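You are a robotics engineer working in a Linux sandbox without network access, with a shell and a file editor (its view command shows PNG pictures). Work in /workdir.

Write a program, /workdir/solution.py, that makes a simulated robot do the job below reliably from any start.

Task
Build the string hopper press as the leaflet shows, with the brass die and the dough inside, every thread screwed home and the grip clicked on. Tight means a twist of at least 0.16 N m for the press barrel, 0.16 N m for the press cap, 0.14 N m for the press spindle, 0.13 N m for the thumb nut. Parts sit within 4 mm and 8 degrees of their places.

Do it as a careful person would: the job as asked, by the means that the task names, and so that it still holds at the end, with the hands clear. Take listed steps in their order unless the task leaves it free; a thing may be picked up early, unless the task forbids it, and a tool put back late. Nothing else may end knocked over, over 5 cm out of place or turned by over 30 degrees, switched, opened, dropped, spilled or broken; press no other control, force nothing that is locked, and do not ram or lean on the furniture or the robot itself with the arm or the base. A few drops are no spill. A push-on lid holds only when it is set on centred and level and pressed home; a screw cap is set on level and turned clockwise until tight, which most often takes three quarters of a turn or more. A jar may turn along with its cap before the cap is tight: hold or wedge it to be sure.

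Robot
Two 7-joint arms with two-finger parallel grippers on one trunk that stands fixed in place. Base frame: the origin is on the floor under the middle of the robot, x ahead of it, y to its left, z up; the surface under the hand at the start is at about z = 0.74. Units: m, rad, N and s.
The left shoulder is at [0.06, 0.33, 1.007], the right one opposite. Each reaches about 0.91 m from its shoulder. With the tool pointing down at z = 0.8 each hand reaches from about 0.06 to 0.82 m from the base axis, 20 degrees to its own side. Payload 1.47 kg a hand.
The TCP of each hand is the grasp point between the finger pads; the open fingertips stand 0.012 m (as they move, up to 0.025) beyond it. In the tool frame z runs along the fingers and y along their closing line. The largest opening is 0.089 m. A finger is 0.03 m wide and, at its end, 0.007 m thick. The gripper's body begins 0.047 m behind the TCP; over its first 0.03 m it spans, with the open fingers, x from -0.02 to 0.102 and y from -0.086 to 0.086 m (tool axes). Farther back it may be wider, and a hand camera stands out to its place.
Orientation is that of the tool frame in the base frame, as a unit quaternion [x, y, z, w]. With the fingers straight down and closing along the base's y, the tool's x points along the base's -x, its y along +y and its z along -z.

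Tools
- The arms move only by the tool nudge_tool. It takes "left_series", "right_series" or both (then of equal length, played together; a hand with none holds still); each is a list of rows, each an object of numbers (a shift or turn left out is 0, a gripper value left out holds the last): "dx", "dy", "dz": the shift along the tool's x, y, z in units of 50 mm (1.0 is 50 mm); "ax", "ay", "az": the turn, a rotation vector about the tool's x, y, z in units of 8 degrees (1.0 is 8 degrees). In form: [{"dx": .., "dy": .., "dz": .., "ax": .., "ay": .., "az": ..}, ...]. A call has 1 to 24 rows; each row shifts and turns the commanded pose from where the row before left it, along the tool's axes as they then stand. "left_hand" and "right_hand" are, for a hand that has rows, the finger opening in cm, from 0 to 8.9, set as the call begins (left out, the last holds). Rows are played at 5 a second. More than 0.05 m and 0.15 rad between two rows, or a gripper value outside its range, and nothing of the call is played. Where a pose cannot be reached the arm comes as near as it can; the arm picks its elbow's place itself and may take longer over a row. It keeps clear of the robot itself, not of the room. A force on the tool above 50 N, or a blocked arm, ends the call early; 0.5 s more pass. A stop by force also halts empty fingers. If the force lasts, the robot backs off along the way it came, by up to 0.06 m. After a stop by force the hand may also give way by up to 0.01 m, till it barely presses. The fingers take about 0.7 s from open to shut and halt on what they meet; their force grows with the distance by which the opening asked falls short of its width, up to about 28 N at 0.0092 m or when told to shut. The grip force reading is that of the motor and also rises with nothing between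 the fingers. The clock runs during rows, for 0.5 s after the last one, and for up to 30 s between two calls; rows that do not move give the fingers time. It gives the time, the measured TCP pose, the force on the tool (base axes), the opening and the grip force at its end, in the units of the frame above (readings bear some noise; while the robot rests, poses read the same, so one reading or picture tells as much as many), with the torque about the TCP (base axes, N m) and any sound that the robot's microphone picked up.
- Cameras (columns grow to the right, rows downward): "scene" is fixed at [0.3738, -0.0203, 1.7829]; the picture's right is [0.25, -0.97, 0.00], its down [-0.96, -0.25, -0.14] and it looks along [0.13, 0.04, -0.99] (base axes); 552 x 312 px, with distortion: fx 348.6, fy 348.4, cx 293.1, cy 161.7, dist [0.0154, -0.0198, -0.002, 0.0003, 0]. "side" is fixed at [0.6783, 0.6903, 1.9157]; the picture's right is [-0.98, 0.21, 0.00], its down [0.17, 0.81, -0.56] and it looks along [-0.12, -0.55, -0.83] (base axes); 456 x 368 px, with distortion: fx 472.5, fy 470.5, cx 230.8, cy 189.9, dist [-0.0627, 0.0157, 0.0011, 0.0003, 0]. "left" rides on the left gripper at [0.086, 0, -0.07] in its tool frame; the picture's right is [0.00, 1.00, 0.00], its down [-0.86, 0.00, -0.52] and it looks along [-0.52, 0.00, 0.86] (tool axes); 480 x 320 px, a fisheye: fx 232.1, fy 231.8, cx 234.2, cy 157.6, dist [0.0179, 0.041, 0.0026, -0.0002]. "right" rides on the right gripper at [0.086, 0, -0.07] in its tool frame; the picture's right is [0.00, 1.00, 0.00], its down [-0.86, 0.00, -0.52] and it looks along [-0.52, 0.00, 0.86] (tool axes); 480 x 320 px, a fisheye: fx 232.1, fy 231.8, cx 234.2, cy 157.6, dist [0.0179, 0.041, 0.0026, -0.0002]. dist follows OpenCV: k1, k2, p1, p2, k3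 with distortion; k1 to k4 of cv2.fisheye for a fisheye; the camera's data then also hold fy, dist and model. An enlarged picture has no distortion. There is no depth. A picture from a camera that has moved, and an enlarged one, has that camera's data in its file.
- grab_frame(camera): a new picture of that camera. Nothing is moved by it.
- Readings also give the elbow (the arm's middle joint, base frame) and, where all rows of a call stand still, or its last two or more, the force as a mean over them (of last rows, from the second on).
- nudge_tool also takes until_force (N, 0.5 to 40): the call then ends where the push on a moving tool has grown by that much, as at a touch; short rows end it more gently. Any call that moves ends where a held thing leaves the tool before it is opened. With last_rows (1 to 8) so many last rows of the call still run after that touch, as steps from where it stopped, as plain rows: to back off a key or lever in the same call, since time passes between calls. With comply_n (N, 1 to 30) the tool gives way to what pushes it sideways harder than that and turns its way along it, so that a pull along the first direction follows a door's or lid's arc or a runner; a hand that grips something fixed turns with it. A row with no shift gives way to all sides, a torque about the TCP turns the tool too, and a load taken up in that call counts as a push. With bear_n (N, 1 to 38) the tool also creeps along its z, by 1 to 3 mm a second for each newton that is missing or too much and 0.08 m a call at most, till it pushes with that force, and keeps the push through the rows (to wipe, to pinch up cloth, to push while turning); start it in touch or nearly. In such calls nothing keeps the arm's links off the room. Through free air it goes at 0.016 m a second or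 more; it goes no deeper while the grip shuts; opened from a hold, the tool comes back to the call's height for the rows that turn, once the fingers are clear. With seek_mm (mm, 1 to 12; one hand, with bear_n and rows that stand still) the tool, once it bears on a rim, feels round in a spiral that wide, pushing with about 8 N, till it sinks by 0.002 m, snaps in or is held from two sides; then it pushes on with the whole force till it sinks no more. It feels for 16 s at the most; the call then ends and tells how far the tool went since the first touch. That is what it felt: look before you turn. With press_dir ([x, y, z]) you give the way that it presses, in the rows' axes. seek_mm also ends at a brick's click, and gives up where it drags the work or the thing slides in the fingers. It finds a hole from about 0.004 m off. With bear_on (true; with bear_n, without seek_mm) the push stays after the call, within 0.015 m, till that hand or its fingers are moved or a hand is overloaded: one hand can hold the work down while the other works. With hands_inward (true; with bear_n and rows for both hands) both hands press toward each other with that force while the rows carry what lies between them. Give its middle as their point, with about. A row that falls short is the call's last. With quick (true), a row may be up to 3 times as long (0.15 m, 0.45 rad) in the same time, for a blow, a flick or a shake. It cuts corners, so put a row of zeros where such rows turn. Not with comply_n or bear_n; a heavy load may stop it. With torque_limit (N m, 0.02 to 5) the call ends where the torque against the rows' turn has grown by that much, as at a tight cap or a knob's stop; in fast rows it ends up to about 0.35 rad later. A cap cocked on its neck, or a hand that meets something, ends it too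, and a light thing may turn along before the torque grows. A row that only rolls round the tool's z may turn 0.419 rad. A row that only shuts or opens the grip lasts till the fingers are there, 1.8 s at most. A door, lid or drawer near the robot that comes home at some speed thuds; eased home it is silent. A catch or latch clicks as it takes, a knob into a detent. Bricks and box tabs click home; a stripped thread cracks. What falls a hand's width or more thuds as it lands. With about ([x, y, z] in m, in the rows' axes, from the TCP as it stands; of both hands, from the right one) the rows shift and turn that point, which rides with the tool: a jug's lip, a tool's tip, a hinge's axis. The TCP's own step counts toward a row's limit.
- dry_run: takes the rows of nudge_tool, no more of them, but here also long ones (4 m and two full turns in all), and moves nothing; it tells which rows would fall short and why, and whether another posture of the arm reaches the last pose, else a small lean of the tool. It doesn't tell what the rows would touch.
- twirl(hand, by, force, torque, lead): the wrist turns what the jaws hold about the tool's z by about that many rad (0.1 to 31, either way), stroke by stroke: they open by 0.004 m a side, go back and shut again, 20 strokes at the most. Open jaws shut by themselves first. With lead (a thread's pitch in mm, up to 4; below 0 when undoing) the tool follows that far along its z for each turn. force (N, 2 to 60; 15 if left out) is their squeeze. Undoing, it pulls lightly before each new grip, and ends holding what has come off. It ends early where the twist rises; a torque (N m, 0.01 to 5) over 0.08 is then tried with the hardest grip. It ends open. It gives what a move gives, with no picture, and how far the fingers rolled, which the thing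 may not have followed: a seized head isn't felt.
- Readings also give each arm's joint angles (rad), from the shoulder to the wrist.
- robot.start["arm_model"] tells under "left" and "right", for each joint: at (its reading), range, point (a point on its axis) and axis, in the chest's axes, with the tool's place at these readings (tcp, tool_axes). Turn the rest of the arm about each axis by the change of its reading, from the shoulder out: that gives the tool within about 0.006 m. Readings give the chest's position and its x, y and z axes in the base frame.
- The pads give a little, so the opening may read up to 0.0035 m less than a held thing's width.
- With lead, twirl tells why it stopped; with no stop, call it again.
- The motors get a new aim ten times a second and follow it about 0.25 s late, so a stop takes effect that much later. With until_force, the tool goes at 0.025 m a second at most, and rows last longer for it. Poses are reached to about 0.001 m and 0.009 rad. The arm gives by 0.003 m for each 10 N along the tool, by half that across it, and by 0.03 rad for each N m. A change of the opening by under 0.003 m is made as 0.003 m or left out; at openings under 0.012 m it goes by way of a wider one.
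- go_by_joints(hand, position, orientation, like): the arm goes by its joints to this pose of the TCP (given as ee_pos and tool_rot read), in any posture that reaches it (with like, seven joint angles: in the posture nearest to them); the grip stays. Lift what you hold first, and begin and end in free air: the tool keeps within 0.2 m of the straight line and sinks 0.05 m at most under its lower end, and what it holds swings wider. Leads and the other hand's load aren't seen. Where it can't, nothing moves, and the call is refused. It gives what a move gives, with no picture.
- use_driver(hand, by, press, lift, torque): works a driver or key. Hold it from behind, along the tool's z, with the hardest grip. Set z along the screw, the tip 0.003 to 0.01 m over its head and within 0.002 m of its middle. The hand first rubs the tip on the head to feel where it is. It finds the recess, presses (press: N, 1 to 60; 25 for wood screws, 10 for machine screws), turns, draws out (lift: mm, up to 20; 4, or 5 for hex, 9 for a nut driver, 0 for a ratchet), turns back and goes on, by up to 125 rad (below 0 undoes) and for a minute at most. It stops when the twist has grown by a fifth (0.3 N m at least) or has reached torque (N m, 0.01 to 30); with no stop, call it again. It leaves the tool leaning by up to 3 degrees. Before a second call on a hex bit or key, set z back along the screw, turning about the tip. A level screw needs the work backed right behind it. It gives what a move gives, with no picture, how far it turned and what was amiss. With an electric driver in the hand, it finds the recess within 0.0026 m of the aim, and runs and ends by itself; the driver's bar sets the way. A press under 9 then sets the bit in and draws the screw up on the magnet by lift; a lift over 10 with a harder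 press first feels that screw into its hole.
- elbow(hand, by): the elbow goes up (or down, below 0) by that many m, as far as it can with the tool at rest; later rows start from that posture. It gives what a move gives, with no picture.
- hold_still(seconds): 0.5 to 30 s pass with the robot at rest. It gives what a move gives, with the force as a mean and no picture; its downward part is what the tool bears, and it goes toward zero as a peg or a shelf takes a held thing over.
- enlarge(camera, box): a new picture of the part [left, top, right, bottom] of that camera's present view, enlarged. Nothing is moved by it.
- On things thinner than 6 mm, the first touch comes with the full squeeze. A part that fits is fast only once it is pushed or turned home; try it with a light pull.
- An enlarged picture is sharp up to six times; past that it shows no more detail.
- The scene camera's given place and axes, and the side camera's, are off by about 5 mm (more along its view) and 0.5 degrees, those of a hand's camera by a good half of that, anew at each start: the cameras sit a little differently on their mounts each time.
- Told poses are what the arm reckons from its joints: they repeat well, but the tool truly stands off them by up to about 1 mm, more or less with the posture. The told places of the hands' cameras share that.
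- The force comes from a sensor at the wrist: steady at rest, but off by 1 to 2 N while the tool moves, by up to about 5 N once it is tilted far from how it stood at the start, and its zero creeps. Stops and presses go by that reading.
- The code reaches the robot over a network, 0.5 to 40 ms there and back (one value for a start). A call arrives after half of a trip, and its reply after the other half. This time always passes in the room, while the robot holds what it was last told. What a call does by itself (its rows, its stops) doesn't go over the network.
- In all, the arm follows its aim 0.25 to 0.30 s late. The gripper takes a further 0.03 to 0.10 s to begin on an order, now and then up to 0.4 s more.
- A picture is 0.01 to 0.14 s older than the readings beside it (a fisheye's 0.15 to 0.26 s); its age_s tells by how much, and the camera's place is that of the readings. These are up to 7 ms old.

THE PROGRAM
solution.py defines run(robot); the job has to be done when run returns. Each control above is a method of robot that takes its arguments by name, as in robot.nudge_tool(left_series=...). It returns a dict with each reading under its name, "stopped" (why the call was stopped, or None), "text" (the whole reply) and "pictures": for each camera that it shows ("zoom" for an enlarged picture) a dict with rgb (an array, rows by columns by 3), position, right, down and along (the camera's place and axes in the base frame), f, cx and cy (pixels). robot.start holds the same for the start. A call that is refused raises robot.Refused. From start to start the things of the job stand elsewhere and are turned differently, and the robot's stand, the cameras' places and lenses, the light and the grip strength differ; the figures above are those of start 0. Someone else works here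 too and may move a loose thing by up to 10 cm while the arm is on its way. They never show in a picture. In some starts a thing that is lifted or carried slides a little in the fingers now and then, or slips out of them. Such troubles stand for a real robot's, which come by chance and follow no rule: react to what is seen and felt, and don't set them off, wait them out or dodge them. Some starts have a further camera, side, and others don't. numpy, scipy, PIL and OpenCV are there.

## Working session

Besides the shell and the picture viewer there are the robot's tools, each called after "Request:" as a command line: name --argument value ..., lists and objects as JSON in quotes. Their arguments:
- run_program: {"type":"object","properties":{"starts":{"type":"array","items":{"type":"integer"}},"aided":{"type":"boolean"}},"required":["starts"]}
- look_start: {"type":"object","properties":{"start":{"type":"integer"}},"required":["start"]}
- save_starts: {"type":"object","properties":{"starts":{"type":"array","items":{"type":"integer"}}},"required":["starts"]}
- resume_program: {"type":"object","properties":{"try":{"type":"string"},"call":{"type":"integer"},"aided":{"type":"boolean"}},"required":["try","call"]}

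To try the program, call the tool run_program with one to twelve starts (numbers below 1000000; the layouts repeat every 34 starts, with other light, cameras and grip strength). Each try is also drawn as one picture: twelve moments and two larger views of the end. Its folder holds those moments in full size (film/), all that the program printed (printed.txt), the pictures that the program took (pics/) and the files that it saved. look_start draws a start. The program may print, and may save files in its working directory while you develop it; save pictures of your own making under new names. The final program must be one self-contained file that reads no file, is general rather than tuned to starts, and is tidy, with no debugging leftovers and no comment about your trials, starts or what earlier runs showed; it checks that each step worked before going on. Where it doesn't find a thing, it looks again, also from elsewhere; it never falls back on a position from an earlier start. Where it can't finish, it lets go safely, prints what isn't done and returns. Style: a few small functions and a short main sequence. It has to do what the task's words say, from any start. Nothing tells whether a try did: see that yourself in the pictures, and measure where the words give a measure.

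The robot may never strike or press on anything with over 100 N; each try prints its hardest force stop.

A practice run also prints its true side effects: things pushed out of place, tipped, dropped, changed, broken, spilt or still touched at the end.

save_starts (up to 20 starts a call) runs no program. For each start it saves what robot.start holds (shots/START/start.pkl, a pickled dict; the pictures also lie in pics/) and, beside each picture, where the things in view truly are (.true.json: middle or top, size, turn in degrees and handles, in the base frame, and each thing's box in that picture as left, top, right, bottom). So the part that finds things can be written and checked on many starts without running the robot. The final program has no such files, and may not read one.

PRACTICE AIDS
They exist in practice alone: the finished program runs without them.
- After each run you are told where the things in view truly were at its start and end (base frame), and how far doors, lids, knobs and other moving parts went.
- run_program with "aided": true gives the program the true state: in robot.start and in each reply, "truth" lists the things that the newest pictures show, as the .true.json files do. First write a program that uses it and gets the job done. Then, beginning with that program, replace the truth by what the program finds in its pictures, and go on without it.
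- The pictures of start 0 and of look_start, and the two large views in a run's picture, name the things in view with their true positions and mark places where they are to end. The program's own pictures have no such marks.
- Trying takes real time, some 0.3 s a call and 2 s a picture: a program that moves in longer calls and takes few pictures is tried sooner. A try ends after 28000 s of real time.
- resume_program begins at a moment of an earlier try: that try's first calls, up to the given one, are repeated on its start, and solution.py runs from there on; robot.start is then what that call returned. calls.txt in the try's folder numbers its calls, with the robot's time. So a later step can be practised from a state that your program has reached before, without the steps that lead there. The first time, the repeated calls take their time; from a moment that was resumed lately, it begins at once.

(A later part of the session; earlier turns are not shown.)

```bash
cd /workdir; cat src/30_arm.py src/40_plan.py
```

```text
# ---------------------------------------------------------------- the arms

PARKED = np.array([-0.5, -0.6, 0, 2.0, 0, 1.7, 0])
WIDE = 0.088


class Hold(NamedTuple):
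    """A way to hold a part: the tool's pose in the part's frame, the width that is pinched, and the
    opening with which the fingers come and go."""
    part: Part
    grip: np.ndarray
    width: float
    opening: float


class Cell:
    """The robot's last reading, what it has heard, where the things were last seen, which of them
    belong to the press by now, and where a close look did not find a thing."""

    def __init__(self, robot):
        self.robot, self.reading, self.heard = robot, robot.start, ""
        self.places = {TABLE: pose(TABLE_TOP * Z)}
        self.mounted, self.refuted = [STAND, LEGS], []
        self.chance = np.random.default_rng(0)
        self.arms = [Arm(self, "left"), Arm(self, "right")]

    def call(self, control, **arguments):
        reply = getattr(self.robot, control)(**arguments)
        self.reading = {**self.reading, **reply}
        self.heard += " ".join(line for line in reply["text"].splitlines() if "heard" in line)
        return reply

    def all_but(self, *things):
        return {thing: where for thing, where in self.places.items() if thing not in things}

    def on_press(self, thing):
        known = thing in PARTS and thing in self.places
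        return thing in self.mounted or known and apply(self.places[thing], thing.middle)[2] > BOARD_TOP + 0.07

    def arms_for(self, point):
        """Both arms, the nearer one first."""
        return sorted(self.arms, key=lambda arm: norm(arm.shoulder - point))


def check(stopped):
    """Hands on why a move was stopped, provided that such a stop was asked for."""
    if stopped and "as was asked" not in stopped:
        raise Trouble(stopped)
    return stopped


def camera_pose(picture):
    axes = np.column_stack([picture["right"], picture["down"], picture["along"]])
    return pose(picture["position"], Rotation.from_matrix(axes).as_matrix())


class Arm:
    """One arm with its hand, the hand's camera, and its load (a Hold) if it has one. It is in the clear
    from the end of a travel till it moves in on something."""

    def __init__(self, cell, name):
        self.cell, self.name, self.load, self.in_the_clear = cell, name, None, True
        model = cell.reading["arm_model"][name]
        chest = pose(cell.reading["chest position"], np.transpose(cell.reading["chest axes"]))
        self.zero, self.limits = np.array(model["at"]), np.array(model["range"]).T
        self.pivots, self.axles = apply(chest, np.array(model["point"])), unit(model["axis"] @ chest[:3, :3].T)
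        self.home = chest @ pose(model["tcp"], Rotation.from_matrix(np.transpose(model["tool_axes"])).as_matrix())
        self.shoulder = self.pivots[1]
        self.fisheye, self.lens = cell.reading["pictures"][name], Lens()
        self.camera = inverse(self.tool) @ camera_pose(self.fisheye)

    @property
    def other(self):
        return next(arm for arm in self.cell.arms if arm is not self)

    def read(self, key):
        return np.array(self.cell.reading[f"{self.name}_{key}"])

    @property
    def tool(self):
        return pose(self.read("ee_pos"), Rotation.from_quat(self.read("tool_rot")).as_matrix())

    @property
    def opening(self):
        return float(self.read("gripper_width"))

    @property
    def joints(self):
        return self.read("joint angles")

    @property
    def loaded(self):
        """Whether the load is still felt in the fingers."""
        return self.load is not None and self.opening > 2.5 * MM and self.read("grip_force") > 0.5

    @property
    def held(self):
        """The load's pose."""
        return self.tool @ inverse(self.load.grip)

    def forward(self, joints):
        """The tool's poses, and the joints' places and axes, for rows of joint angles."""
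        axes, shift, pivots, axles = np.tile(np.eye(3), (len(joints), 1, 1)), 0, [], []
        for pivot, axle, angles in zip(self.pivots, self.axles, (joints - self.zero).T):
            pivots.append(axes @ pivot + shift)
            axles.append(axes @ axle)
            axes = axes @ turn(angles[:, None] * axle)
            shift = pivots[-1] - axes @ pivot
        return pose(shift, axes) @ self.home, np.stack(pivots, axis=1), np.stack(axles, axis=1)

    def solve(self, goals, seed=None):
        """Joint angles for a stack of poses, elbow up, and how awkward they are (infinite: out of reach)."""
        joints = np.tile([0, 0.2, 0, 1.6, 0, 1.2, 0.0], (len(goals), 1)) if seed is None else seed.copy()
        if seed is None:
            wrists = goals[:, :3, 3] - 0.25 * goals[:, :3, 2] - self.shoulder
            joints[:, 0] = np.arctan2(wrists[:, 1], wrists[:, 0]) * self.axles[0, 2]
            tools, _, axles = self.forward(joints)
            joints[:, 6] = turn_between(tools, goals)[:, 2] * np.sum(axles[:, 6] * tools[:, :3, 2], axis=1)
        for count in range(24):
            tools, pivots, axles = self.forward(joints)
            twist = (tools[:, :3, :3] @ turn_between(tools, goals)[..., None])[..., 0]
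            error = np.hstack([goals[:, :3, 3] - tools[:, :3, 3], twist / 4])[..., None]
            effect = np.concatenate([np.cross(axles, tools[:, None, :3, 3] - pivots), axles / 4], axis=2)
            effect[:, 2] = 0
            step = (effect @ np.linalg.solve(effect.swapaxes(1, 2) @ effect + 4e-4 * np.eye(6), error))[..., 0]
            joints += step / np.maximum(1, np.abs(step).max(axis=1, keepdims=True) / 0.4)
        joints = (joints + np.pi) % (2 * np.pi) - np.pi
        slack = np.minimum(joints - self.limits[0], self.limits[1] - joints).min(axis=1)
        base, elbow, wrist = joints[:, [0, 3, 5]].T
        slack = np.min([slack, 1.7 - np.abs(base), elbow - 0.4, 2.9 - elbow, np.abs(wrist) - 0.15, wrist + 0.85], axis=0)
        reached = (norm(error[..., 0]) < MM) & (slack > 0.1)
        return joints, np.where(reached, 0.1 / np.maximum(slack, 0.1), np.inf)

    def limbs(self, joints):
        """Balls that stand for the forearm, the wrist's joint and the housing behind the hand."""
        tools, pivots, axles = self.forward(joints)
        wrist, across = pivots[:, 5], axles[:, 5] * (1 if self.name == "right" else -1)
        along = axles[:, 4] * np.sum(axles[:, 4] * (pivots[:, 3] - wrist), axis=1, keepdims=True)
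        housing = apply(tools, np.outer([-0.17, -0.21, -0.25], Z)).swapaxes(0, 1)
        forearm = [wrist + share * along for share in (0.4, 0.55, 0.7, 0.85, 1)]
        joint = [wrist + share * along + side * across for share, side in ((0, 0.03), (0, -0.05), (0.2, -0.05))]
        balls = [*forearm, *joint, (wrist + housing[-1]) / 2 + 0.015 * across, *housing]
        return np.stack(balls, axis=1), np.repeat([0.065, 0.054, 0.05], [5, 3, 4])

    def room(self, joints, opening, things, load=None, tools=None, thin=1):
        """For rows of joint angles: how far the arm, the hand and its load keep from these things
        and from the other arm."""
        _, points, margins = hand_shape(round(opening / MM))
        points, margins = points[::thin], margins[::thin]
        if load:
            points = np.vstack([points, apply(inverse(load.grip), load.part.skin)])
            margins = np.pad(margins, (0, len(points) - len(margins)))
        points = apply(self.forward(joints)[0] if tools is None else tools, points)
        balls, radii = self.limbs(joints)
        others = np.vstack([self.other.limbs(self.other.joints[None])[0][0], apply(self.other.tool, -0.06 * Z)])
        apart = norm(np.concatenate([balls, points[:, ::40]], axis=1)[:, :, None] - others).min(axis=(1, 2)) - 0.15
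        return np.min([(distance_to(things, points, 0.03) - margins).min(axis=1), apart,
                       (distance_to(things, balls, 0.1) - radii).min(axis=1)], axis=0)

    def play(self, poses, opening=None, **options):
        """Moves the tool through these poses, one a row. Gives the reason if that ended early."""
        poses = np.array([self.tool, *poses])
        steps = inverse(poses[:-1]) @ poses[1:]
        values = np.hstack([steps[:, :3, 3] / 0.05, turn_between(poses[:-1], poses[1:]) / (8 * DEG)])
        rows = [dict(zip(("dx", "dy", "dz", "ax", "ay", "az"), row)) for row in values.tolist()]
        if opening is not None:
            options[self.name + "_hand"] = float(opening * 100)
        for start in range(0, len(rows), 24):
            stopped = self.cell.call("nudge_tool", **{self.name + "_series": rows[start:start + 24]}, **options)["stopped"]
            if stopped:
                return stopped

    def line(self, goal, step=0.03, **options):
        """Moves straight to the goal. With options such as until_force the move may end early."""
        start, vector, self.in_the_clear = self.tool, turn_between(self.tool, goal), False
        count = int(max(norm(goal[:3, 3] - start[:3, 3]) / step, norm(vector) / 0.14)) + 1
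        shares = np.arange(1, count + 1)[:, None] / count
        stopped = self.play(pose(start[:3, 3] + shares * (goal - start)[:3, 3], start[:3, :3] @ turn(shares * vector)),
                            **options)
        return check(stopped)

    def stay(self, rows=1, **options):
        return self.play([self.tool] * rows, **options)

    def swing(self, joints, splits=3):
        """Goes straight in joint space. The robot's own control keeps to that way only if the tool neither
        dips nor strays far on it; otherwise it is gone in halves, or at last row by row."""
        tools = self.forward(np.linspace(self.joints, joints, 12))[0]
        way, turn_to = tools[:, :3, 3], Rotation.from_matrix(tools[-1, :3, :3]).as_quat()
        if norm(way - np.linspace(way[0], way[-1], 12)).max() < 0.18 and way[:, 2].min() > way[[0, -1], 2].min() - 0.04:
            with suppress(self.cell.robot.Refused):
                return check(self.cell.call("go_by_joints", hand=self.name, position=way[-1].tolist(),
                                            orientation=turn_to.tolist(), like=joints.tolist())["stopped"])
        if splits and np.abs(joints - self.joints).max() > 0.6:
            self.swing((self.joints + joints) / 2, splits - 1)
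            self.swing(joints, splits - 1)
        else:
            check(self.play(self.forward(spaced(self.joints, joints, 0.05)[1:])[0]))

    def detours(self, joints):
        """No detour, or one by a posture above this one, drawn back toward the shoulder."""
        tool = self.forward(joints[None])[0][0]
        back = unit((self.shoulder - tool[:3, 3]) * (X + Y))
        goals = shifted(tool, np.array([(0.06, 0.01), (0.13, 0.05), (0.22, 0.12), (0.03, 0.12)]) @ [Z, back])
        found, costs = self.solve(goals, np.tile(joints * [1, 1, 0, 1, 1, 1, 1], (len(goals), 1)))
        return [[]] + [[posture] for posture in found[np.isfinite(costs)]]

    def travel(self, joints):
        """Goes to these joint angles by the shortest way that keeps well clear of everything, or else by
        the widest. Near its ends a way may be as narrow as they are."""
        ways = itertools.product(self.detours(self.joints), ([], [PARKED]), self.detours(joints))
        routes = [np.array([self.joints, *up, *via, *down, joints]) for up, via, down in ways]
        best = (-np.inf, None)
        for route in sorted(routes, key=lambda route: norm(np.diff(route[:, :4], axis=0)).sum() + 0.1 * len(route)):
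            path = np.vstack([spaced(a, b, 0.04) for a, b in zip(route, route[1:])])
            room = self.room(path, self.opening, self.cell.places, self.load, thin=3)
            widening = np.arange(len(path)) * MM
            wanted = np.minimum(room[0] + widening, room[-1] + widening[::-1]).clip(max=20 * MM)
            if room.min() > min(room[0], room[-1], 10 * MM) - MM:
                best = max(best, ((room - wanted).min(), route), key=first)
            if best[0] > -MM:
                break
        if best[1] is None:
            raise Trouble(f"no free way for the {self.name} arm")
        for posture in best[1][1:]:
            self.swing(posture)
        self.in_the_clear = True

    def go(self, goals, costs=0):
        """Travels to the easiest of these poses that is free and lies under nothing."""
        self.other.park()
        joints, awkward = self.solve(goals)
        raised = self.solve(shifted(goals, 0.03 * Z), joints)[0]
        costs = costs + awkward + 0.15 * np.abs(joints - self.joints).max(axis=1)
        for k in np.argsort(costs)[:np.isfinite(costs).sum()]:
            room = self.room(np.array([joints[k], raised[k]]), self.opening, self.cell.places, self.load, thin=3)
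            if room.min() > 15 * MM:
                return self.travel(joints[k])
        raise Trouble(f"no free pose for the {self.name} arm")

    def park(self):
        if np.abs(self.joints - PARKED).max() > 0.3:
            self.travel(PARKED)

    def look(self, point, radius):
        """An enlarged picture of what lies within that radius of the point."""
        ray = apply(inverse(self.tool @ self.camera @ self.lens.correction), point)
        off, fisheye = angle_between(ray, Z), self.fisheye
        bent = off * np.polyval([*fisheye["dist"][::-1], 1], off**2)
        middle = unit(ray[:2]) * bent * fisheye["f"] + [fisheye["cx"], fisheye["cy"]]
        half = np.clip(np.arctan(radius / norm(ray)) * fisheye["f"], 27, 150)
        middle = np.clip(middle, half, np.array(fisheye["rgb"].shape[1::-1]) - half)
        reply = self.cell.call("enlarge", camera=self.name, box=[int(v) for v in (*middle - half, *middle + half)])
        picture = reply["pictures"]["zoom"]
        told = pose(apply(self.tool, self.camera[:3, 3]), camera_pose(picture)[:3, :3])
        return View(colours(picture["rgb"]), self.lens, told, picture["f"],
                    np.array([picture["cx"], picture["cy"]]), (hand_shape(round(self.opening / MM))[0], self.tool),
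                    {**self.cell.places, self.load.part: self.held} if self.load else self.cell.places)

    def look_from(self, point, radius, offsets, costs=0):
        """Looks at the point from the easiest of these offsets, with the hand wide open."""
        cameras = np.array([pose(point + offset, frame(-offset)) for offset in offsets])[:, None] @ spins(12)
        self.go(cameras.reshape(-1, 4, 4) @ inverse(self.camera), np.repeat(costs + np.zeros(len(offsets)), 12))
        self.stay(opening=WIDE)
        return self.look(point, radius)


# ---------------------------------------------------------------- choosing how to hold a part

STANDOFF, LIFT = 0.05, 0.05
SLANTS = pose(axes=turn(np.arange(-75, 76, 5)[:, None] * DEG * Y) @ frame(-Z, X))


def backed(tools, distance):
    return tools @ pose(-distance * Z)


@cache
def pinches(part, band):
    """Tool poses, in the part's frame, that pinch it at this band; how insecure each is; and the cost
    of setting the part down from it."""
    tip, step = fingertip(2 * band.radius * MM), max((band.high - band.low) / 20, 1) * MM
    line = spaced(np.array([band.x, 0, band.low]) * MM, np.array([band.x, 0, band.high]) * MM, step / 2)
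    centre = pose(line.mean(axis=0), turn(Z * 90 * DEG * band.lengthwise))
    slants = pose(axes=turn(np.arange(-180, 180, 15)[:, None] * DEG * Y) @ frame(-Z, X))
    offsets = np.array(list(itertools.product(range(-28, 29, 4), [0], range(-20, 24)))) * step
    grips = (centre @ slants[:, None] @ pose(offsets - tip * Z)).reshape(-1, 4, 4)
    local = apply(inverse(grips), line)
    depth = tip - local[..., 2]
    touching = (np.abs(local[..., 0]) < 14 * MM) & (depth > 0) & (depth < 26 * MM)
    count, deepest = touching.sum(axis=1) + 1e-9, (depth * touching).max(axis=1) + 1e-9
    contact, aside = touching @ line / count[:, None], np.abs(np.sum(local[..., 0] * touching, axis=1)) / count
    shallow = (5 * MM / deepest)**2 + np.clip(10 * MM - deepest, 0, 3 * MM) / (4 * MM)
    costs = (10 * MM / (count * step))**2 + shallow + norm(contact - part.middle) / 0.05 + aside / 0.025
    hand, points, _ = hand_shape(round(2 * band.radius + 3))
    for back in (0, 10 * MM, 20 * MM):
        grips, costs = grips[costs < 5], costs[costs < 5]
        gaps = np.minimum(hand.distance(apply(inverse(backed(grips, back)), part.skin)).min(axis=1),
                          part.distance(apply(backed(grips, back), points[points[:, 2] > tip - 0.04])).min(axis=1))
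        costs[gaps < 1.1 * MM] = np.inf
    grips, costs = grips[costs < 5], costs[costs < 5]
    turns = centre @ spins(2 if part.folds == 1 else 24) @ inverse(centre)
    resting = resting_costs(part, grips, 2 * band.radius * MM)[0].min(axis=1)
    return (turns[:, None] @ grips).reshape(-1, 4, 4), *np.tile([costs, resting], len(turns))


def resting_costs(part, grips, width):
    """For each grip and each of the tool's slants: the cost of setting the part down so, which is
    least for its best way of resting, and the height from which it has to be let go."""
    _, points, margins = hand_shape(round(width / MM))
    ups = SLANTS[:, 2, :3]
    underside = (apply(inverse(grips), part.skin) @ ups.T).min(axis=1)
    drops = np.maximum(underside - (points @ ups.T - margins[:, None]).min(axis=0) + 2.5 * MM, 0)
    up = (grips[:, :3, :3] @ ups.T).swapaxes(1, 2)[:, :, None]
    off = angle_between(up, part.rests[:, 2]) if part.folds == 1 else np.abs(angle_between(up, Z) - part.tilts)
    topples = angle_between(up[:, :, 0], Z) > part.tilts[part.tilts < 100 * DEG].max() + 10 * DEG
    costs = off[..., 0] / (18 * DEG) + off.min(axis=-1) / (8 * DEG) + 12 * topples
    return costs + drops / (3 * MM) + lean_costs(SLANTS, 77) / 2, drops


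def awkwardness(arm, tools):
    """Roughly how hard each of many poses is to reach."""
    keys = np.round(tools[:, :3] * [20, 20, 20, 40]).reshape(-1, 12)
    _, samples, kinds = np.unique(keys, axis=0, return_index=True, return_inverse=True)
    return arm.solve(tools[samples])[1][kinds]


def choose(arm, tools, costs, width, opening, things):
    """The cost and number of the pose to which the open hand can best come, there to shut to this
    width and lift. The cost is infinite if there is none."""
    order, corners = np.flatnonzero(np.isfinite(costs)), hand_shape(round(width / MM))[0].hull
    order = np.concatenate([chunk[distance_to(things, apply(tools[chunk], corners), 2 * MM).min(axis=1) > MM]
                            for chunk in np.array_split(order, len(order) // 2000 + 1)])
    bounds = costs[order] + awkwardness(arm, tools[order])
    order, bounds, best = order[np.argsort(bounds)], np.sort(bounds), (np.inf, None)
    for start in range(0, min(np.isfinite(bounds).sum(), 6000), 60):
        if bounds[start] > best[0] - 0.3:
            break
        chunk = order[start:start + 60]
        joints, awkward = arm.solve(tools[chunk])
        for aloof in (backed(tools[chunk], STANDOFF), shifted(tools[chunk], LIFT * Z)):
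            awkward = np.maximum(awkward, arm.solve(aloof, joints)[1])
        room = np.min([arm.room(joints, gape, things, tools=poses) for gape, poses in (
            (width, tools[chunk]), (opening, tools[chunk]), (opening, backed(tools[chunk], 0.015)),
            (opening, backed(tools[chunk], STANDOFF)), (width, shifted(tools[chunk], 0.02 * Z)))], axis=0)
        awkward += 0.15 * np.abs(joints - arm.joints).max(axis=1)
        totals = costs[chunk] + awkward + np.where(room > MM, (2 * MM / np.maximum(room, MM))**2, np.inf)
        best = min(best, (totals.min(), chunk[totals.argmin()]), key=first)
    return best


def lean_costs(tools, most):
    lean = angle_between(tools[..., :3, 2], -Z)
    return np.where(lean < most * DEG, (lean / (45 * DEG))**2, np.inf)


def seat(cell, part, height):
    """The pose of the part on the press, with its underside at that height in mm."""
    below = cell.places[part.onto]
    spot = apply(below, np.array([PIN, 0, 20]) * MM) if part is GRIP else below[:3, 3]
    return pose([*spot[:2], cell.places[STAND][2, 3] + height * MM], frame(Z, below[:3, 0]))


def seats(cell, part):
    """The turns in which the part can be set on, and what speaks against each."""
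    poses = seat(cell, part, part.sunk) @ spins(4 if part is CRANK else 12)
    return poses, (1 + poses[:, 0, 0]) * (part is CRANK)


def mounting_costs(part, grips, width):
    """How hard it is to set the part on with these grips; the camera has to look down on it."""
    lowest = (grips[..., 2, :3] @ hand_shape(round(width / MM))[0].hull[:32].T).min(axis=-1) + grips[..., 2, 3]
    sight = angle_between(grips[..., :3, :3] @ [-0.77, 0, 0.63], -Z)
    return np.where((lowest > (part.free + 1.2) * MM) & (sight < 70 * DEG), lean_costs(grips, 77), np.inf)


def onward_costs(arm, part, grips, width):
    """What it takes to carry the part to the press and set it on, from each of these grips."""
    costs = mounting_costs(part, grips, width)
    direct = np.isfinite(costs)
    poses, against = seats(arm.cell, part)
    costs[direct] += np.min([awkwardness(arm, shifted(where, LIFT * Z) @ grips[direct]) + cost
                             for where, cost in zip(poses, against)], axis=0)
    return costs


def plan_hold(arm, part):
    """The cost of the best way to pick the part up, and that way."""
    where, best = arm.cell.places[part], (np.inf, None)
    level = np.eye(4) if part.folds == 1 else inverse(where) @ pose(where[:3, 3], frame(where[:3, 2], Z + 0.01 * X))
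    for (gap, tight), (rank, band) in itertools.product(((12, 0), (7, 2.5)), enumerate(part.bands)):
        width = 2 * band.radius * MM
        grips, costs, resting = pinches(part, band)
        grips = level @ grips
        costs = costs + lean_costs(where @ grips, 62) + 1.5 * rank + tight
        grips, costs, resting = (values[costs < best[0]] for values in (grips, costs, resting))
        if part is not STAND:
            costs = costs + np.minimum(onward_costs(arm, part, grips, width), 6 + resting)
        opening = min(width + gap * MM, WIDE)
        cost, k = choose(arm, where @ grips, np.where(costs < best[0], costs, np.inf), width, opening, arm.cell.all_but(part))
        if cost < best[0]:
            best = cost, Hold(part, grips[k], width, opening)
    return best


def plan_seat(arm, hold):
    """The pose in which to set the part on the press, if it can be as it is held."""
    part, grip, width, opening = hold
    poses, against = seats(arm.cell, part)
    ways = against + mounting_costs(replace(part, free=part.free - 2), grip, width)
    cost, k = choose(arm, shifted(poses @ grip, 2 * MM * Z), ways, width, opening, arm.cell.all_but(part))
    return poses[k] if np.isfinite(cost) else None


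def free_spot(arm, radius):
    """A level place with room round it, near the hand and in reach of both arms."""
    places = arm.cell.places
    spots = np.array(list(itertools.product(np.arange(0.3, 0.7, 0.02), np.arange(-0.45, 0.45, 0.02), [BOARD_TOP])))
    heights = np.array([[floor(places, spot + offset) for offset in circle(radius + 0.015, 0, radius)] for spot in spots])
    crowding = np.maximum(radius + 0.07 - distance_to(arm.cell.all_but(TABLE, BOARD), spots + 0.01 * Z, 0.2), 0)
    costs = (np.ptp(heights, axis=1) * 200 + crowding * 20 + norm(spots - arm.tool[:3, 3])
             + sum(3 * np.maximum(np.abs(norm((spots - each.shoulder)[:, :2]) - 0.5) - 0.1, 0) for each in arm.cell.arms))
    return np.r_[spots[costs.argmin(), :2], heights[costs.argmin()].max()]


def plan_rest(arm):
    """The pose in which to set the load down: as near to its best way of resting as can be."""
    part, grip, width, opening = arm.load
    costs, drops = (np.tile(values[0], 12) for values in resting_costs(part, grip[None], width))
    axes = (spins(12)[:, None] @ SLANTS @ inverse(grip)).reshape(-1, 4, 4)[:, :3, :3]
    poses = shifted(part.resting(axes, free_spot(arm, part.radius)), drops[:, None] * Z)
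    cost, k = choose(arm, poses @ grip, costs, width, opening, arm.cell.places)
    if np.isinf(cost):
        raise Trouble(f"no place to set the {part.name} down")
    return poses[k]


def plan_slide(cell):
    """The shift on the board that brings the stand best into reach: of one arm at least, and above all of
    the right one. It is zero if there is little to gain."""
    stand = cell.places[STAND][:3, 3]
    shifts = np.array(list(itertools.product(range(-30, 11), range(-30, 31), [0]))) * 5 * MM
    spots = (stand + shifts) * (X + Y)
    left, right = (norm(spots - arm.shoulder * (X + Y)) for arm in cell.arms)
    beyond = np.maximum([left - 0.66, right - 0.625, np.minimum(left, right) - 0.625], 0)
    costs = np.dot([4, 6, 16], beyond) + norm(shifts) + 0.09 * shifts.any(axis=1)
    paths = stand + shifts[:, None] * np.linspace(0, 1, 16)[:, None] + 5 * MM * Z
    room = distance_to(cell.all_but(TABLE, BOARD, STAND, LEGS), paths, 0.1)
    feet = apply(inverse(cell.places[BOARD]), spots + TABLE_TOP * Z)[:, None] + circle(0.065, 0.005, 0.03)
    free = (room.min(axis=1) >= min(0.088, room[0, 0] - MM)) & (BOARD.distance(feet).max(axis=1) < MM)
    return shifts[np.argmin(np.where(free | ~shifts.any(axis=1), costs, np.inf))]
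```

```bash
cd /workdir; cat src/20_vision.py src/25_find.py
```

```text
# ---------------------------------------------------------------- pictures

def colours(rgb):
    """Log brightness and two log colour ratios."""
    red, green, blue = cv2.split(np.log(cv2.GaussianBlur(np.float32(rgb), (0, 0), 0.8) + 6))
    return cv2.merge([(red + green) / 2, red - green, green - blue])


def sample(image, pixels):
    return cv2.remap(image, np.float32(pixels), None, cv2.INTER_LINEAR, borderMode=cv2.BORDER_REPLICATE)


@dataclass(eq=False)
class Lens:
    """What is learnt of a hand's camera: how it truly sits, and how the board looks to it."""
    correction: np.ndarray = field(default_factory=lambda: np.eye(4))
    board_colour: np.ndarray = None


@dataclass
class View:
    """An undistorted picture, with its camera's told pose, the hand's shape and pose, and the places
    of the other things that may be in the way."""
    colours: np.ndarray
    lens: Lens
    told: np.ndarray
    focus: float
    centre: np.ndarray
    hand: tuple
    places: dict

    @property
    def blockers(self):
        return dict([self.hand, *(item for item in self.places.items() if item[0] not in (TABLE, BOARD, WALLS, LEGS))])

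    @property
    def camera(self):
        return self.told @ self.lens.correction

    @property
    def eye(self):
        return self.camera[:3, 3]

    @property
    def shape(self):
        return self.colours.shape[:2]

    def project(self, points):
        local = apply(inverse(self.camera), points)
        return local[..., :2] / np.maximum(local[..., 2:], 0.005) * self.focus + self.centre

    def at_height(self, pixels, height):
        flat = (pixels - self.centre) / self.focus
        rays = np.concatenate([flat, np.ones_like(flat[..., :1])], axis=-1) @ self.camera[:3, :3].T
        return self.eye + rays * (height - self.eye[2]) / np.minimum(rays[..., 2:], -0.01)

    def scale(self, point):
        """Pixels to the metre at that point."""
        return self.focus / max((point - self.eye) @ self.camera[:3, 2], 0.02)

    def covers(self, points):
        pixels = self.project(points)
        return np.all((pixels > 3) & (pixels < np.array(self.shape[::-1]) - 4), axis=-1)

    def shows(self, points, things):
        """Which points lie in the picture and are not hidden by these things."""
        far = norm(self.eye - points)[:, None]
        shares = np.hstack([np.geomspace(MM, 0.15, 30) / far, 1 - np.linspace(0.08, 0.14, 8) / far]).clip(0.01, 1)
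        probes = points[:, None] + (self.eye - points)[:, None] * shares[..., None]
        return self.covers(points) & (distance_to(things, probes, MM).min(axis=1) > -0.3 * MM)

    def silhouette(self, thing, where):
        return draw(thing, self.project(apply(where, thing.hull)), self.shape)

    def likeness(self, colours, stuff):
        """How much these colours look like that stuff, from 0 to 1."""
        bright, red, yellow = np.moveaxis(colours - self.lens.board_colour, -1, 0)
        rosy, glare = red - 0.6 * yellow, (colours[..., 0] - 5.5) / 0.05
        measure = {"brass": np.maximum((yellow - 0.27) / 0.25, np.minimum(glare, (yellow + 0.15) / 0.1)),
                   "pale": np.minimum((-0.13 - yellow) / 0.12, (0.09 - rosy) / 0.06),
                   "iron": np.minimum((-0.13 - red) / 0.1, (-0.4 - bright) / 0.3),
                   "red": np.minimum((rosy - 0.22) / 0.1, (0.4 - yellow) / 0.1),
                   "cloth": (-0.5 - red) / 0.2,
                   "wood": np.minimum((0.07 - rosy) / 0.08, (yellow + 0.15) / 0.1)}[stuff]
        return np.clip(0.5 + measure, 0, 1)


def draw(thing, pixels, shape):
    """The thing's silhouette, given the pixels of its hull's points."""
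    mask = np.zeros(shape, np.float32)
    for hull in np.split(np.int32(np.clip(pixels, -4000, 4000) * 16), thing.hull_starts):
        cv2.fillConvexPoly(mask, cv2.convexHull(hull), 1, shift=4)
    return mask


# ---------------------------------------------------------------- fitting a shape to the edges in pictures

@dataclass
class Edges:
    """Points in sight on a thing's edges: their own coordinates, their pixels, the direction across the
    edge, whether it is on the outline, and how well the picture shows an edge at each offset across."""
    points: np.ndarray
    pixels: np.ndarray
    across: np.ndarray
    outline: np.ndarray
    offsets: np.ndarray
    evidence: np.ndarray


def find_edges(thing, where, view, width, rims):
    points, ways, sharp = thing.edges(apply(inverse(where), view.eye), thing.radius / 14)
    pixels = view.project(apply(where, points))
    along = unit(view.project(apply(where, points + ways * 0.1 * MM)) - pixels)
    across = along[:, ::-1] * [1, -1]
    outward = -np.diff(sample(view.silhouette(thing, where), pixels[:, None] + across[:, None] * [[-2.5], [2.5]]))[:, 0]
    across[outward < 0] *= -1
    outline = np.abs(outward) > 0.5
    step = max(width * view.scale(apply(where, thing.middle)) / 6, 0.5)
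    offsets, span = np.arange(-30, 31) * step, max(round(1 / step), 1)
    lines = pixels[:, None] + offsets[:, None] * across[:, None]
    profile = np.mean([sample(view.colours, lines + k * along[:, None]) for k in (-1.5, 0, 1.5)], axis=0)
    strength = norm((np.roll(profile, span, axis=1) - np.roll(profile, -span, axis=1)) * [1, 1.5, 1])
    peak = (strength / (ndimage.maximum_filter1d(strength, 2 * span + 1, axis=1) + 1e-6))**8
    like = ndimage.uniform_filter1d(view.likeness(profile, thing.stuff), 2 * span + 1, axis=1)
    fall = np.roll(like, 2 * span + 1, axis=1) - np.roll(like, -2 * span - 1, axis=1)
    evidence = peak * strength**2 / (strength**2 + 0.06**2) * np.where(outline[:, None], np.clip(0.5 + fall, 0.05, 1), 0.5)
    keep = outline | (sharp & rims)
    keep[keep] = view.shows(apply(where, points[keep]), {**view.blockers, thing: where})
    return Edges(points[keep], pixels[keep], across[keep], outline[keep], offsets[6:-6], evidence[keep, 6:-6])


def pull(thing, where, view, edges, width):
    """How far each point is drawn across its edge, how firmly, and how far it would go with a move of
    the thing (6 numbers), a move of the camera (6) or a shift of the picture (2)."""
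    world = apply(where, edges.points)
    local = apply(inverse(view.camera), world)
    gone = np.sum((view.project(world) - edges.pixels) * edges.across, axis=1)
    apart = (edges.offsets - gone[:, None]) * local[:, 2:] / view.focus
    weights = edges.evidence * np.exp(-0.5 * (apart / width)**2)
    mass = weights.sum(axis=1)
    way = np.column_stack([edges.across, -np.sum(edges.across * local[:, :2], axis=1) / local[:, 2]])
    world_way = way @ view.camera[:3, :3].T
    effect = np.hstack([world_way, np.cross(world - apply(where, thing.middle), world_way),
                        -way, -np.cross(local, way), edges.across])
    return (weights * apart).sum(axis=1) / (mass + 1e-6), mass / (mass + 0.5), effect


def fit(thing, where, views, reach, slack, axis=Z, calibrate=False):
    """Moves the thing till its edges lie on those in the pictures; gives how well they do, and its pose.
    It may be off by reach, and is held to its first pose as loosely as slack says: mm across and along
    the axis, degrees of tilt and of spin. With calibrate, the camera's seat is corrected along with it."""
    views = [replace(view) for view in views]
    looseness = np.r_[np.array(slack)[[0, 0, 1, 2, 2, 3]] * np.repeat([MM, DEG], 3),
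                      np.repeat([4 * MM, 0.3 * DEG], 3) * (1 if calibrate else 1e-6), [0.4 * MM] * 2 * len(views)]
    basis, moved = np.eye(len(looseness)), np.zeros(len(looseness))
    basis[:3, :3] = basis[3:6, 3:6] = frame(axis)
    stiffness = basis * (MM / looseness)**2 @ basis.T
    scales = [view.scale(apply(where, thing.middle)) for view in views]
    finest = 1 / max(scales)
    for width in np.geomspace(max(reach / 2, finest), finest, 6):
        found = [find_edges(thing, where, view, width, width < max(0.8 * MM, 1.5 * finest)) for view in views]
        for _ in range(6):
            matrix, vector = stiffness.copy(), -stiffness @ moved
            for k, (view, edges) in enumerate(zip(views, found)):
                apart, firmness, effect = pull(thing, where, view, edges, width)
                own = np.r_[:12, 12 + 2 * k, 13 + 2 * k]
                matrix[np.ix_(own, own)] += effect.T * firmness @ effect
                vector[own] += effect.T @ (firmness * apart)
            step = np.linalg.solve(matrix, vector)
            moved += step
            where = shifted(turned(where, step[3:6], apply(where, thing.middle)), step[:3])
            views[0].lens.correction = views[0].lens.correction @ pose(step[6:9], turn(step[9:12]))
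            for view, scale, shift in zip(views, scales, step[12:].reshape(-1, 2)):
                view.centre = view.centre + shift * scale
    return borne_out(thing, where, views), where


def borne_out(thing, where, views):
    """The share of the thing's outline that the pictures show, raised by the rims that they show and
    lowered by those that they lack."""
    total, count = 0, 5
    for view in views:
        edges = find_edges(thing, where, view, 0, True)
        shown = (edges.evidence * np.exp(-0.5 * (edges.offsets / 2)**2)).max(axis=1)
        total += np.where(edges.outline, shown, shown - 0.2).sum()
        count += edges.outline.sum()
    return total / count


# ---------------------------------------------------------------- finding things

SURE = {"brass": 0.55, "pale": 0.36, "red": 0.42, "iron": 0.6}  # how well an outline has to be borne out


def guesses(thing, view, places):
    """Resting poses in which the thing's silhouette covers a patch of its colour, with how well."""
    zoom = 16 / thing.radius / view.scale(view.at_height(view.centre, BOARD_TOP))
    view = replace(view, colours=cv2.resize(view.colours, None, fx=zoom, fy=zoom, interpolation=cv2.INTER_AREA),
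                   focus=view.focus * zoom, centre=(view.centre + 0.5) * zoom - 0.5)
    like = view.likeness(view.colours, thing.stuff)
    patches = cv2.GaussianBlur(like, (0, 0), 4) - cv2.GaussianBlur(like, (0, 0), 12)
    peaks = np.argwhere((patches > 0.1) & (patches == ndimage.maximum_filter(patches, 13)))
    peaks = peaks[np.argsort(-patches[tuple(peaks.T)]), ::-1]
    spots = view.at_height(peaks, BOARD_TOP + min(thing.middle[2], 0.02))
    seen = view.shows(spots, {other: at for other, at in view.blockers.items() if other not in (thing, SOCKET)})
    like = np.pad(like, 35)
    for peak, spot in zip(peaks[seen][:12], spots[seen]):
        for where in thing.resting(thing.attitudes, np.r_[spot[:2], floor(places, spot)]):
            middle = apply(where, thing.middle)
            mask = draw(thing, view.project(apply(where, thing.hull)) - view.project(middle) + 22, (45, 45))
            ring = cv2.dilate(mask, np.ones((5, 5))) - mask
            scores = cv2.matchTemplate(like[peak[1]:peak[1] + 71, peak[0]:peak[0] + 71],
                                       mask / mask.sum() - ring / ring.sum(), cv2.TM_CCORR)
            _, score, _, corner = cv2.minMaxLoc(scores)
            yield score, shifted(where, view.at_height(peak + corner - 13, middle[2]) - middle)


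def floor(places, point):
    """The height of the table, the board or the stand's foot under this point."""
    if STAND in places and norm((point - places[STAND][:3, 3])[:2]) < 0.08:
        return BOARD_TOP + 6.3 * MM
    on_board = BOARD not in places or BOARD.distance(apply(inverse(places[BOARD]), point) * (X + Y)) < MM
    return BOARD_TOP if on_board else TABLE_TOP


def alike(thing, a, b):
    ends = thing.middle + thing.radius * np.array([Z, -Z, X * (thing.folds == 1)])
    return norm(apply(a, ends) - apply(b, ends)).max() < thing.radius / 2


def flipped(thing, where):
    """The pose end for end."""
    return where @ turned(np.eye(4), np.pi * (Z if thing.folds == 1 else X), thing.middle)


def settled(thing, where):
    """The pose tipped to the nearest of the tilts at which the thing may rest."""
    tips = angle_between(where[:3, 2], Z) - thing.tilts
    return turned(where, unit(np.cross(where[:3, 2], Z)) * min(tips, key=abs), apply(where, thing.middle))


def overlap(thing, where, places):
    """The share of the thing that lies over or under the loose ones among these things."""
    columns = apply(where, thing.skin)[::3, None] * (X + Y) + spaced(TABLE_TOP * Z, (BOARD_TOP + 0.05) * Z, 3 * MM)
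    loose = {other: at for other, at in places.items() if other in LOOSE and other is not thing}
    return np.mean(distance_to(loose, columns, MM).min(axis=1) < 0)


def colouring(thing, where, view):
    """How much the thing's surface shows its own colour."""
    skin = apply(where, thing.skin)
    likeness = view.likeness(sample(view.colours, view.project(skin)[None])[0], thing.stuff)
    seen = view.shows(skin, {**view.blockers, thing: where})
    return likeness @ seen / (seen.sum() + 1)


def candidates(thing, views, places, count, expected=()):
    """The expected poses of the thing and the best few guesses, fitted to the pictures and rated. One
    that has the wrong colour, floats, or takes another thing's place is marked down."""
    def rated(guess, tilt=10):
        near = [view for view in views if view.covers(apply(guess, thing.middle))] or views
        score, where = fit(thing, guess, near, 3 * MM + thing.radius / 12, (10, 2, tilt if tumbles else 0.01, 15))
        gaps = distance_to(others, apply(where, thing.skin))
        flaws = [0.5 - max(colouring(thing, where, view) for view in near), (gaps.min() - 3 * MM) / (20 * MM),
                 np.mean(gaps < -2.5 * MM), overlap(thing, where, places) - 0.2]
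        return score - np.maximum(flaws, 0).sum(), thing, where

    others = {other: at for other, at in places.items() if other not in (thing, LEGS)}
    chosen, tumbles = list(expected), len(thing.leans) > 1
    guessed = [guess for view in views if count for guess in guesses(thing, view, places)]
    for score, where in sorted(guessed, key=first)[::-1]:
        if len(chosen) < count + len(expected) and score > 0.25 and not any(alike(thing, where, c) for c in chosen):
            chosen.append(where)
    found = [rated(where) for where in chosen]
    if found and tumbles:
        best = max(found, key=first)[2]
        found.append(rated(flipped(thing, best)))
        found += [rated(turned(settled(thing, end), angle * DEG * Z, apply(end, thing.middle)), 1)
                  for end in (best, flipped(thing, best)) for angle in (-18, 0, 18) if count and expected]
    if found and thing.folds == 4:
        found += [rated(where) for where in max(found, key=first)[2] @ spins(16)[1:4]]
    return found


def recognise(things, views, places, refuted):
    """Keeps or enters in places those of the things that the pictures bear out, and gives their scores.
    Of two in one spot the larger is the likelier. A spot where the thing was sought in vain counts for less."""
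    def doubt(thing, where):
        return sum(0.15 for other, spot in refuted if other is thing and norm(apply(where, thing.middle) - spot) < 0.02)

    scores, last = {}, {thing: [places.pop(thing)] if thing in places else [] for thing in things}
    rated = [(score - doubt(thing, where), thing, where)
             for thing in things for score, _, where in candidates(thing, views, places, 4, last[thing])]
    for score, thing, where in sorted(rated, key=lambda each: each[0] + 4 * each[1].radius)[::-1]:
        if score > 0.6 and thing not in scores and overlap(thing, where, places) < 0.3 and all(
                overlap(other, places[other], {thing: where}) < 0.3 for other in scores):
            scores[thing], places[thing] = score, where
    return scores


def ground(view):
    """Points at the board's height that the hand does not hide, and their colours."""
    pixels = np.argwhere(view.silhouette(*view.hand)[::3, ::3] == 0) * 3
    return view.at_height(pixels[:, ::-1], BOARD_TOP), view.colours[tuple(pixels.T)]


def chart(views, stuff):
    """A map of the table in cells of 1 cm: how much each looks like that stuff (0.5: not seen)."""
    sums = np.zeros((2, 130, 160))
    for view in views:
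        points, shades = ground(view)
        for total, weights in zip(sums, (view.likeness(shades, stuff), None)):
            total += np.histogram2d(*points.T[:2], total.shape, [[-0.005, 1.295], [-0.805, 0.795]], weights=weights)[0]
    return (sums[0] + 0.05) / (sums[1] + 0.1)


def spots_of(views, stuff, size):
    """Where (x, y) there are patches of that stuff of at least that size in cm."""
    return np.argwhere(ndimage.binary_opening(chart(views, stuff) > 0.6, np.ones((size, size)))) / 100 - [0, 0.8]


def find_stand(views, last=None):
    """The stand's pose, sought near its last one if there is one."""
    guessed = sorted((guess for view in views for guess in guesses(STAND, view, {})), key=first)
    tried = [where for _, where in guessed if last is None or norm((where - last)[:3, 3]) < 0.15][-6:]
    found = [fit(STAND, where, views, 0.015, (30, 0.01, 0.01, 0.01)) for where in (*tried, last) if where is not None]
    score, stand = max(found, key=first, default=(0, None))
    if score < SURE["iron"]:
        raise Trouble("the stand is not in sight")
    return stand


def learn_board_colour(views):
    """Learns how the board looks to each camera, from round the stand."""
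    for view in views:
        view.lens.board_colour = np.median(ground(view)[1], axis=0)
    stand = find_stand(views)
    for lens in {view.lens for view in views}:
        points, shades = map(np.vstack, zip(*(ground(view) for view in views if view.lens is lens)))
        offsets = np.abs(points - stand[:3, 3])
        board = (norm(offsets) > 0.09) & (offsets < [0.09, 0.25, 1]).all(axis=1)
        if board.any():
            lens.board_colour = np.median(shades[board], axis=0)


def find_furniture(views):
    """The table, the board on it, the leaflet behind that, and any cloth."""
    wood = ndimage.uniform_filter(chart(views, "wood"), (31, 61))
    middle = np.array(np.unravel_index(wood.argmax(), wood.shape)) / 100 - [0, 0.8]
    _, board = fit(BOARD, pose([*middle, TABLE_TOP]), views, 0.03, (30, 0.01, 0.01, 10))
    places = {TABLE: pose(TABLE_TOP * Z), BOARD: board, SOCKET: board, WALLS: pose(board[:3, 3])}
    paper = spots_of(views, "pale", 5)
    paper = paper[(paper[:, 0] > middle[0] + 0.15) & (np.abs(paper[:, 1] - middle[1]) < 0.35)]
    if not len(paper):
        raise Trouble("the leaflet is not in sight")
    foot = paper[paper[:, 0] < paper[:, 0].min() + 0.05]
    leaflet = pose([foot[:, 0].min(), (foot[:, 1].min() + foot[:, 1].max()) / 2, TABLE_TOP], turn(Y * 31 * DEG))
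    places[LEAFLET] = fit(LEAFLET, leaflet, views, 0.03, (30, 0.01, 0.01, 3))[1]
    cloth = spots_of(views, "cloth", 2) / MM
    if len(cloth):
        spans = np.percentile(cloth, [2, 98], axis=0).T + [-15, 15]
        places[Thing("napkin", "cloth", [Block(*spans, (0, 45))])] = places[TABLE]
    return places
```

```bash
cd /workdir; grep -n "#2[3-9][0-9]\]\|#3[0-2][0-9]\]" runs/046_start86/log.txt | cut -c1-220 | head -70; tail -5 runs/046_start87/calls.txt; sed -n 440,450p runs/046_start87/calls.txt | cut -c1-200; grep -h upright runs/04[3-6]_*/log.txt | grep piston | cut -c1-150
```

```text
82:[477s #231]   fit measure_load piston 0.93 moved [ 0.4  0.3 -1. ] turned [ 0.2 -0.2 -0. ] ERR [ 0.3 -0.2  0.4] truth tilt 0
83:[477s #232]   fit measure_press barrel 0.89 moved [-0.1 -0.2  0. ] turned [ 0. -0. -0.] ERR [0.1 0.2 0.6]
84:[484s #236] lower left True off [ 0.3 -0.   0.1] force [-0.9 -0.1  0.1] cpu 0
85:[494s #244]   seen piston [0.51, 0.34] [580.9  57.7 896.6] tilt 2.6 yaw 0 moved [-0.6 -0.3  1.8] ERR [ 0.5 -1.1  2.2]
86:[494s #244]   upright piston 0.40 [580.9  57.7 896.8] tilt 0.0 yaw -1 ERR [ 0.9 -1.3  2.5]
87:[494s #244] PRINT Trouble: the piston is not where it was [87.7, 34.4]
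88:[494s #244] clear_hands
89:[497s #245] survey
90:[512s #255] find_stand 0.97@[581.  59.] 0.97@[581.  59.] 0.96@[582.  59.]ERR [ 0.5  0.5 -0. ] cpu 1
91:[512s #255] recognise iston 0.57 [  77.4  -99.  -135.6]; cap 1.09 [ 0.8  0.1 -0.3]; indle 0.85 [1.1 1.  0.4]; crank 1.14 [ 0.8  0.7 -0.5]; b nut 0.92 [ 0.7  0.6 -1.1]; grip 0.89 [ 2.5 -0.9  0.7]; r die 0.93  FOUND ['c
92:[540s #265] recognise iston 0.21 [ 168.8 -275.4 -148.8]; r die 0.93  FOUND ['star die'] cpu 3
93:[553s #272] recognise iston 0.22 [ 166.9 -273.7 -145.9]; r die 0.93  FOUND ['star die'] cpu 4
94:[568s #282] recognise iston 0.16 [ 167.1 -270.8 -157.3]; r die 0.92  FOUND ['star die'] cpu 5
95:[580s #289] recognise iston 0.16 [ 167.1 -270.8 -157.3]; r die 0.92  FOUND ['star die'] cpu 5
96:[580s #289] mount piston
97:[594s #296]   seen piston [0.45, 0.28] [582.2  59.7 895.4] tilt 9.3 yaw 150 moved [1.5 3.  0.6] ERR [2.6 2.2 1. ]
98:[594s #296]   upright piston 0.76 [580.6  58.2 895.3] tilt 0.0 yaw 150 ERR [ 0.6 -0.8  1. ]
99:[594s #296] mount cap
100:[605s #304]   seen cap [1.03, 0.04, 0.03, 0.02, 0.24, 0.29, 0.28, 1.03, 1.03, 1.04, 0.2, 0.22, 0.2] [646.6 -45.3 749.2] tilt 0.1 yaw -129 moved [-1.1 -0.5 -0.6] ERR [-0.3 -0.4 -1. ]
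101:[605s #304] plan_hold right cap cost 0.9 w 24/36 lean 0 slant 0 tip [-0.   0.  20.2] cpu 6
102:[605s #304] plan_seat right [581.1  58.2 909.7] tilt 0.0 yaw 180 cpu 0
103:[619s #309]   fit approach cap 0.94 moved [0.2 0.2 0. ] turned [0.  0.1 0. ] ERR [-0.1 -0.2 -0.9]
104:[624s #312] grasp right w 23.2 f 27.6 cpu 0
105:[625s #313] plan_seat right [581.1  58.2 909.7] tilt 0.0 yaw -120 cpu 0
106:[625s #313] set_on right
107:[629s #317]   fit measure_load cap 0.91 moved [ 0.2 -0.1 -0.2] turned [ 0.3  0.6 -0. ] ERR [ 0.2 -0.4 -1. ] truth tilt 0
108:[629s #318]   fit measure_press barrel 0.94 moved [-0.8 -0.1  0. ] turned [-0.  0.  0.] ERR [-0.6  0.1  0.6]
109:[637s #322]   stop nudge_tool stopped in row 12 (right hand): the force on the tool change
110:[637s #322] lower right True off [ 1.  -0.  -1.5] force [-0.3 -1.1 -1.8] cpu 0
441 1091.0 s nudge_tool
442 1093.3 s nudge_tool
443 1104.7 s twirl
444 1107.2 s nudge_tool
445 1110.2 s go_by_joints
440 1090.1 s enlarge
441 1091.0 s nudge_tool
442 1093.3 s nudge_tool
443 1104.7 s twirl
444 1107.2 s nudge_tool
445 1110.2 s go_by_joints
[665s #311]   upright piston 0.75 [587.2  13.  894.5] tilt 0.0 yaw -33 ERR [ 0.2 -0.   0.2]
[437s #215]   upright piston 0.75 [582.   19.  894.1] tilt 0.0 yaw 27 ERR [-0.1 -0.  -0.2]
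[452s #221]   upright piston 0.73 [614.3 -63.1 894.1] tilt 0.0 yaw -3 ERR [ 0.3 -0.1 -0.2]
[398s #204]   upright piston 0.75 [595.4  15.6 894.4] tilt 0.0 yaw -28 ERR [ 0.4 -0.4  0.1]
[404s #213]   upright piston 0.74 [591.7   4.1 894.4] tilt 0.0 yaw -31 ERR [-0.3  0.1  0.1]
[450s #235]   upright piston 0.69 [604.3 -25.4 894.6] tilt 0.0 yaw -64 ERR [-0.7  0.6  0.3]
[510s #270]   upright piston 0.77 [607.3 -27.6 894.1] tilt 0.0 yaw 62 ERR [-0.7 -0.6 -0.2]
[378s #201]   upright piston 0.63 [538.   81.2 895.2] tilt 0.0 yaw 62 ERR [-0.  -0.8  0.9]
[388s #201]   upright piston 0.76 [605.9 -26.3 894.3] tilt 0.0 yaw -60 ERR [-0.1 -1.3 -0. ]
[445s #245]   upright piston 0.64 [602.6 -18.8 894.7] tilt 0.0 yaw 156 ERR [-0.4  0.2  0.4]
[431s #228]   upright piston 0.76 [591.9   6.8 894.1] tilt 0.0 yaw 152 ERR [-0.1  0.8 -0.2]
[458s #251]   upright piston 0.73 [604.3 -24.7 894.1] tilt 0.0 yaw -30 ERR [ 0.3 -0.7 -0.2]
[544s #274]   upright piston 0.62 [605.8 -24.5 895.4] tilt 0.0 yaw 180 ERR [-2.2 -0.6  1.1]
[548s #288]   upright piston 0.71 [603.8 -23.3 894.3] tilt 0.0 yaw -31 ERR [-1.2 -0.3  0. ]
[402s #209]   upright piston 0.73 [596.8  13.1 894. ] tilt 0.0 yaw -27 ERR [ 0.8  0.1 -0.3]
[442s #242]   upright piston 0.75 [597.5 -11.8 894.7] tilt 0.0 yaw -33 ERR [-0.5  0.2  0.4]
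[424s #228]   upright piston 0.70 [604.  -13.1 893.8] tilt 0.0 yaw 31 ERR [ 0.  -0.1 -0.5]
[503s #263]   upright piston 0.75 [612.4 -40.5 894.9] tilt 0.0 yaw -92 ERR [0.4 0.5 0.6]
[398s #208]   upright piston 0.73 [576.8  26.7 894. ] tilt 0.0 yaw -33 ERR [-0.2 -0.3 -0.3]
[347s #188]   upright piston 0.73 [613.2 -46.  894.4] tilt 0.0 yaw -32 ERR [ 0.2 -0.   0.1]
[473s #252]   upright piston 0.70 [631.3 -71.1 894.3] tilt 0.0 yaw -123 ERR [ 1.3 -0.1 -0. ]
[494s #244]   upright piston 0.40 [580.9  57.7 896.8] tilt 0.0 yaw -1 ERR [ 0.9 -1.3  2.5]
[594s #296]   upright piston 0.76 [580.6  58.2 895.3] tilt 0.0 yaw 150 ERR [ 0.6 -0.8  1. ]
[377s #203]   upright piston 0.77 [585.9  16.3 894.4] tilt 0.0 yaw 119 ERR [-0.1  0.3  0.1]
[434s #227]   upright piston 0.57 [576.6  38.8 894.4] tilt 0.0 yaw 38 ERR [-0.4 -0.2  0.1]
[364s #201]   upright piston 0.76 [596.5 -10.5 894.1] tilt 0.0 yaw -31 ERR [-0.5  0.5 -0.2]
[388s #210]   upright piston 0.78 [565.6  48.3 894.4] tilt 0.0 yaw -4 ERR [0.6 0.3 0.1]
[374s #214]   upright piston 0.76 [590.    4.5 894.1] tilt 0.0 yaw 5 ERR [-1.  -0.5 -0.2]
```

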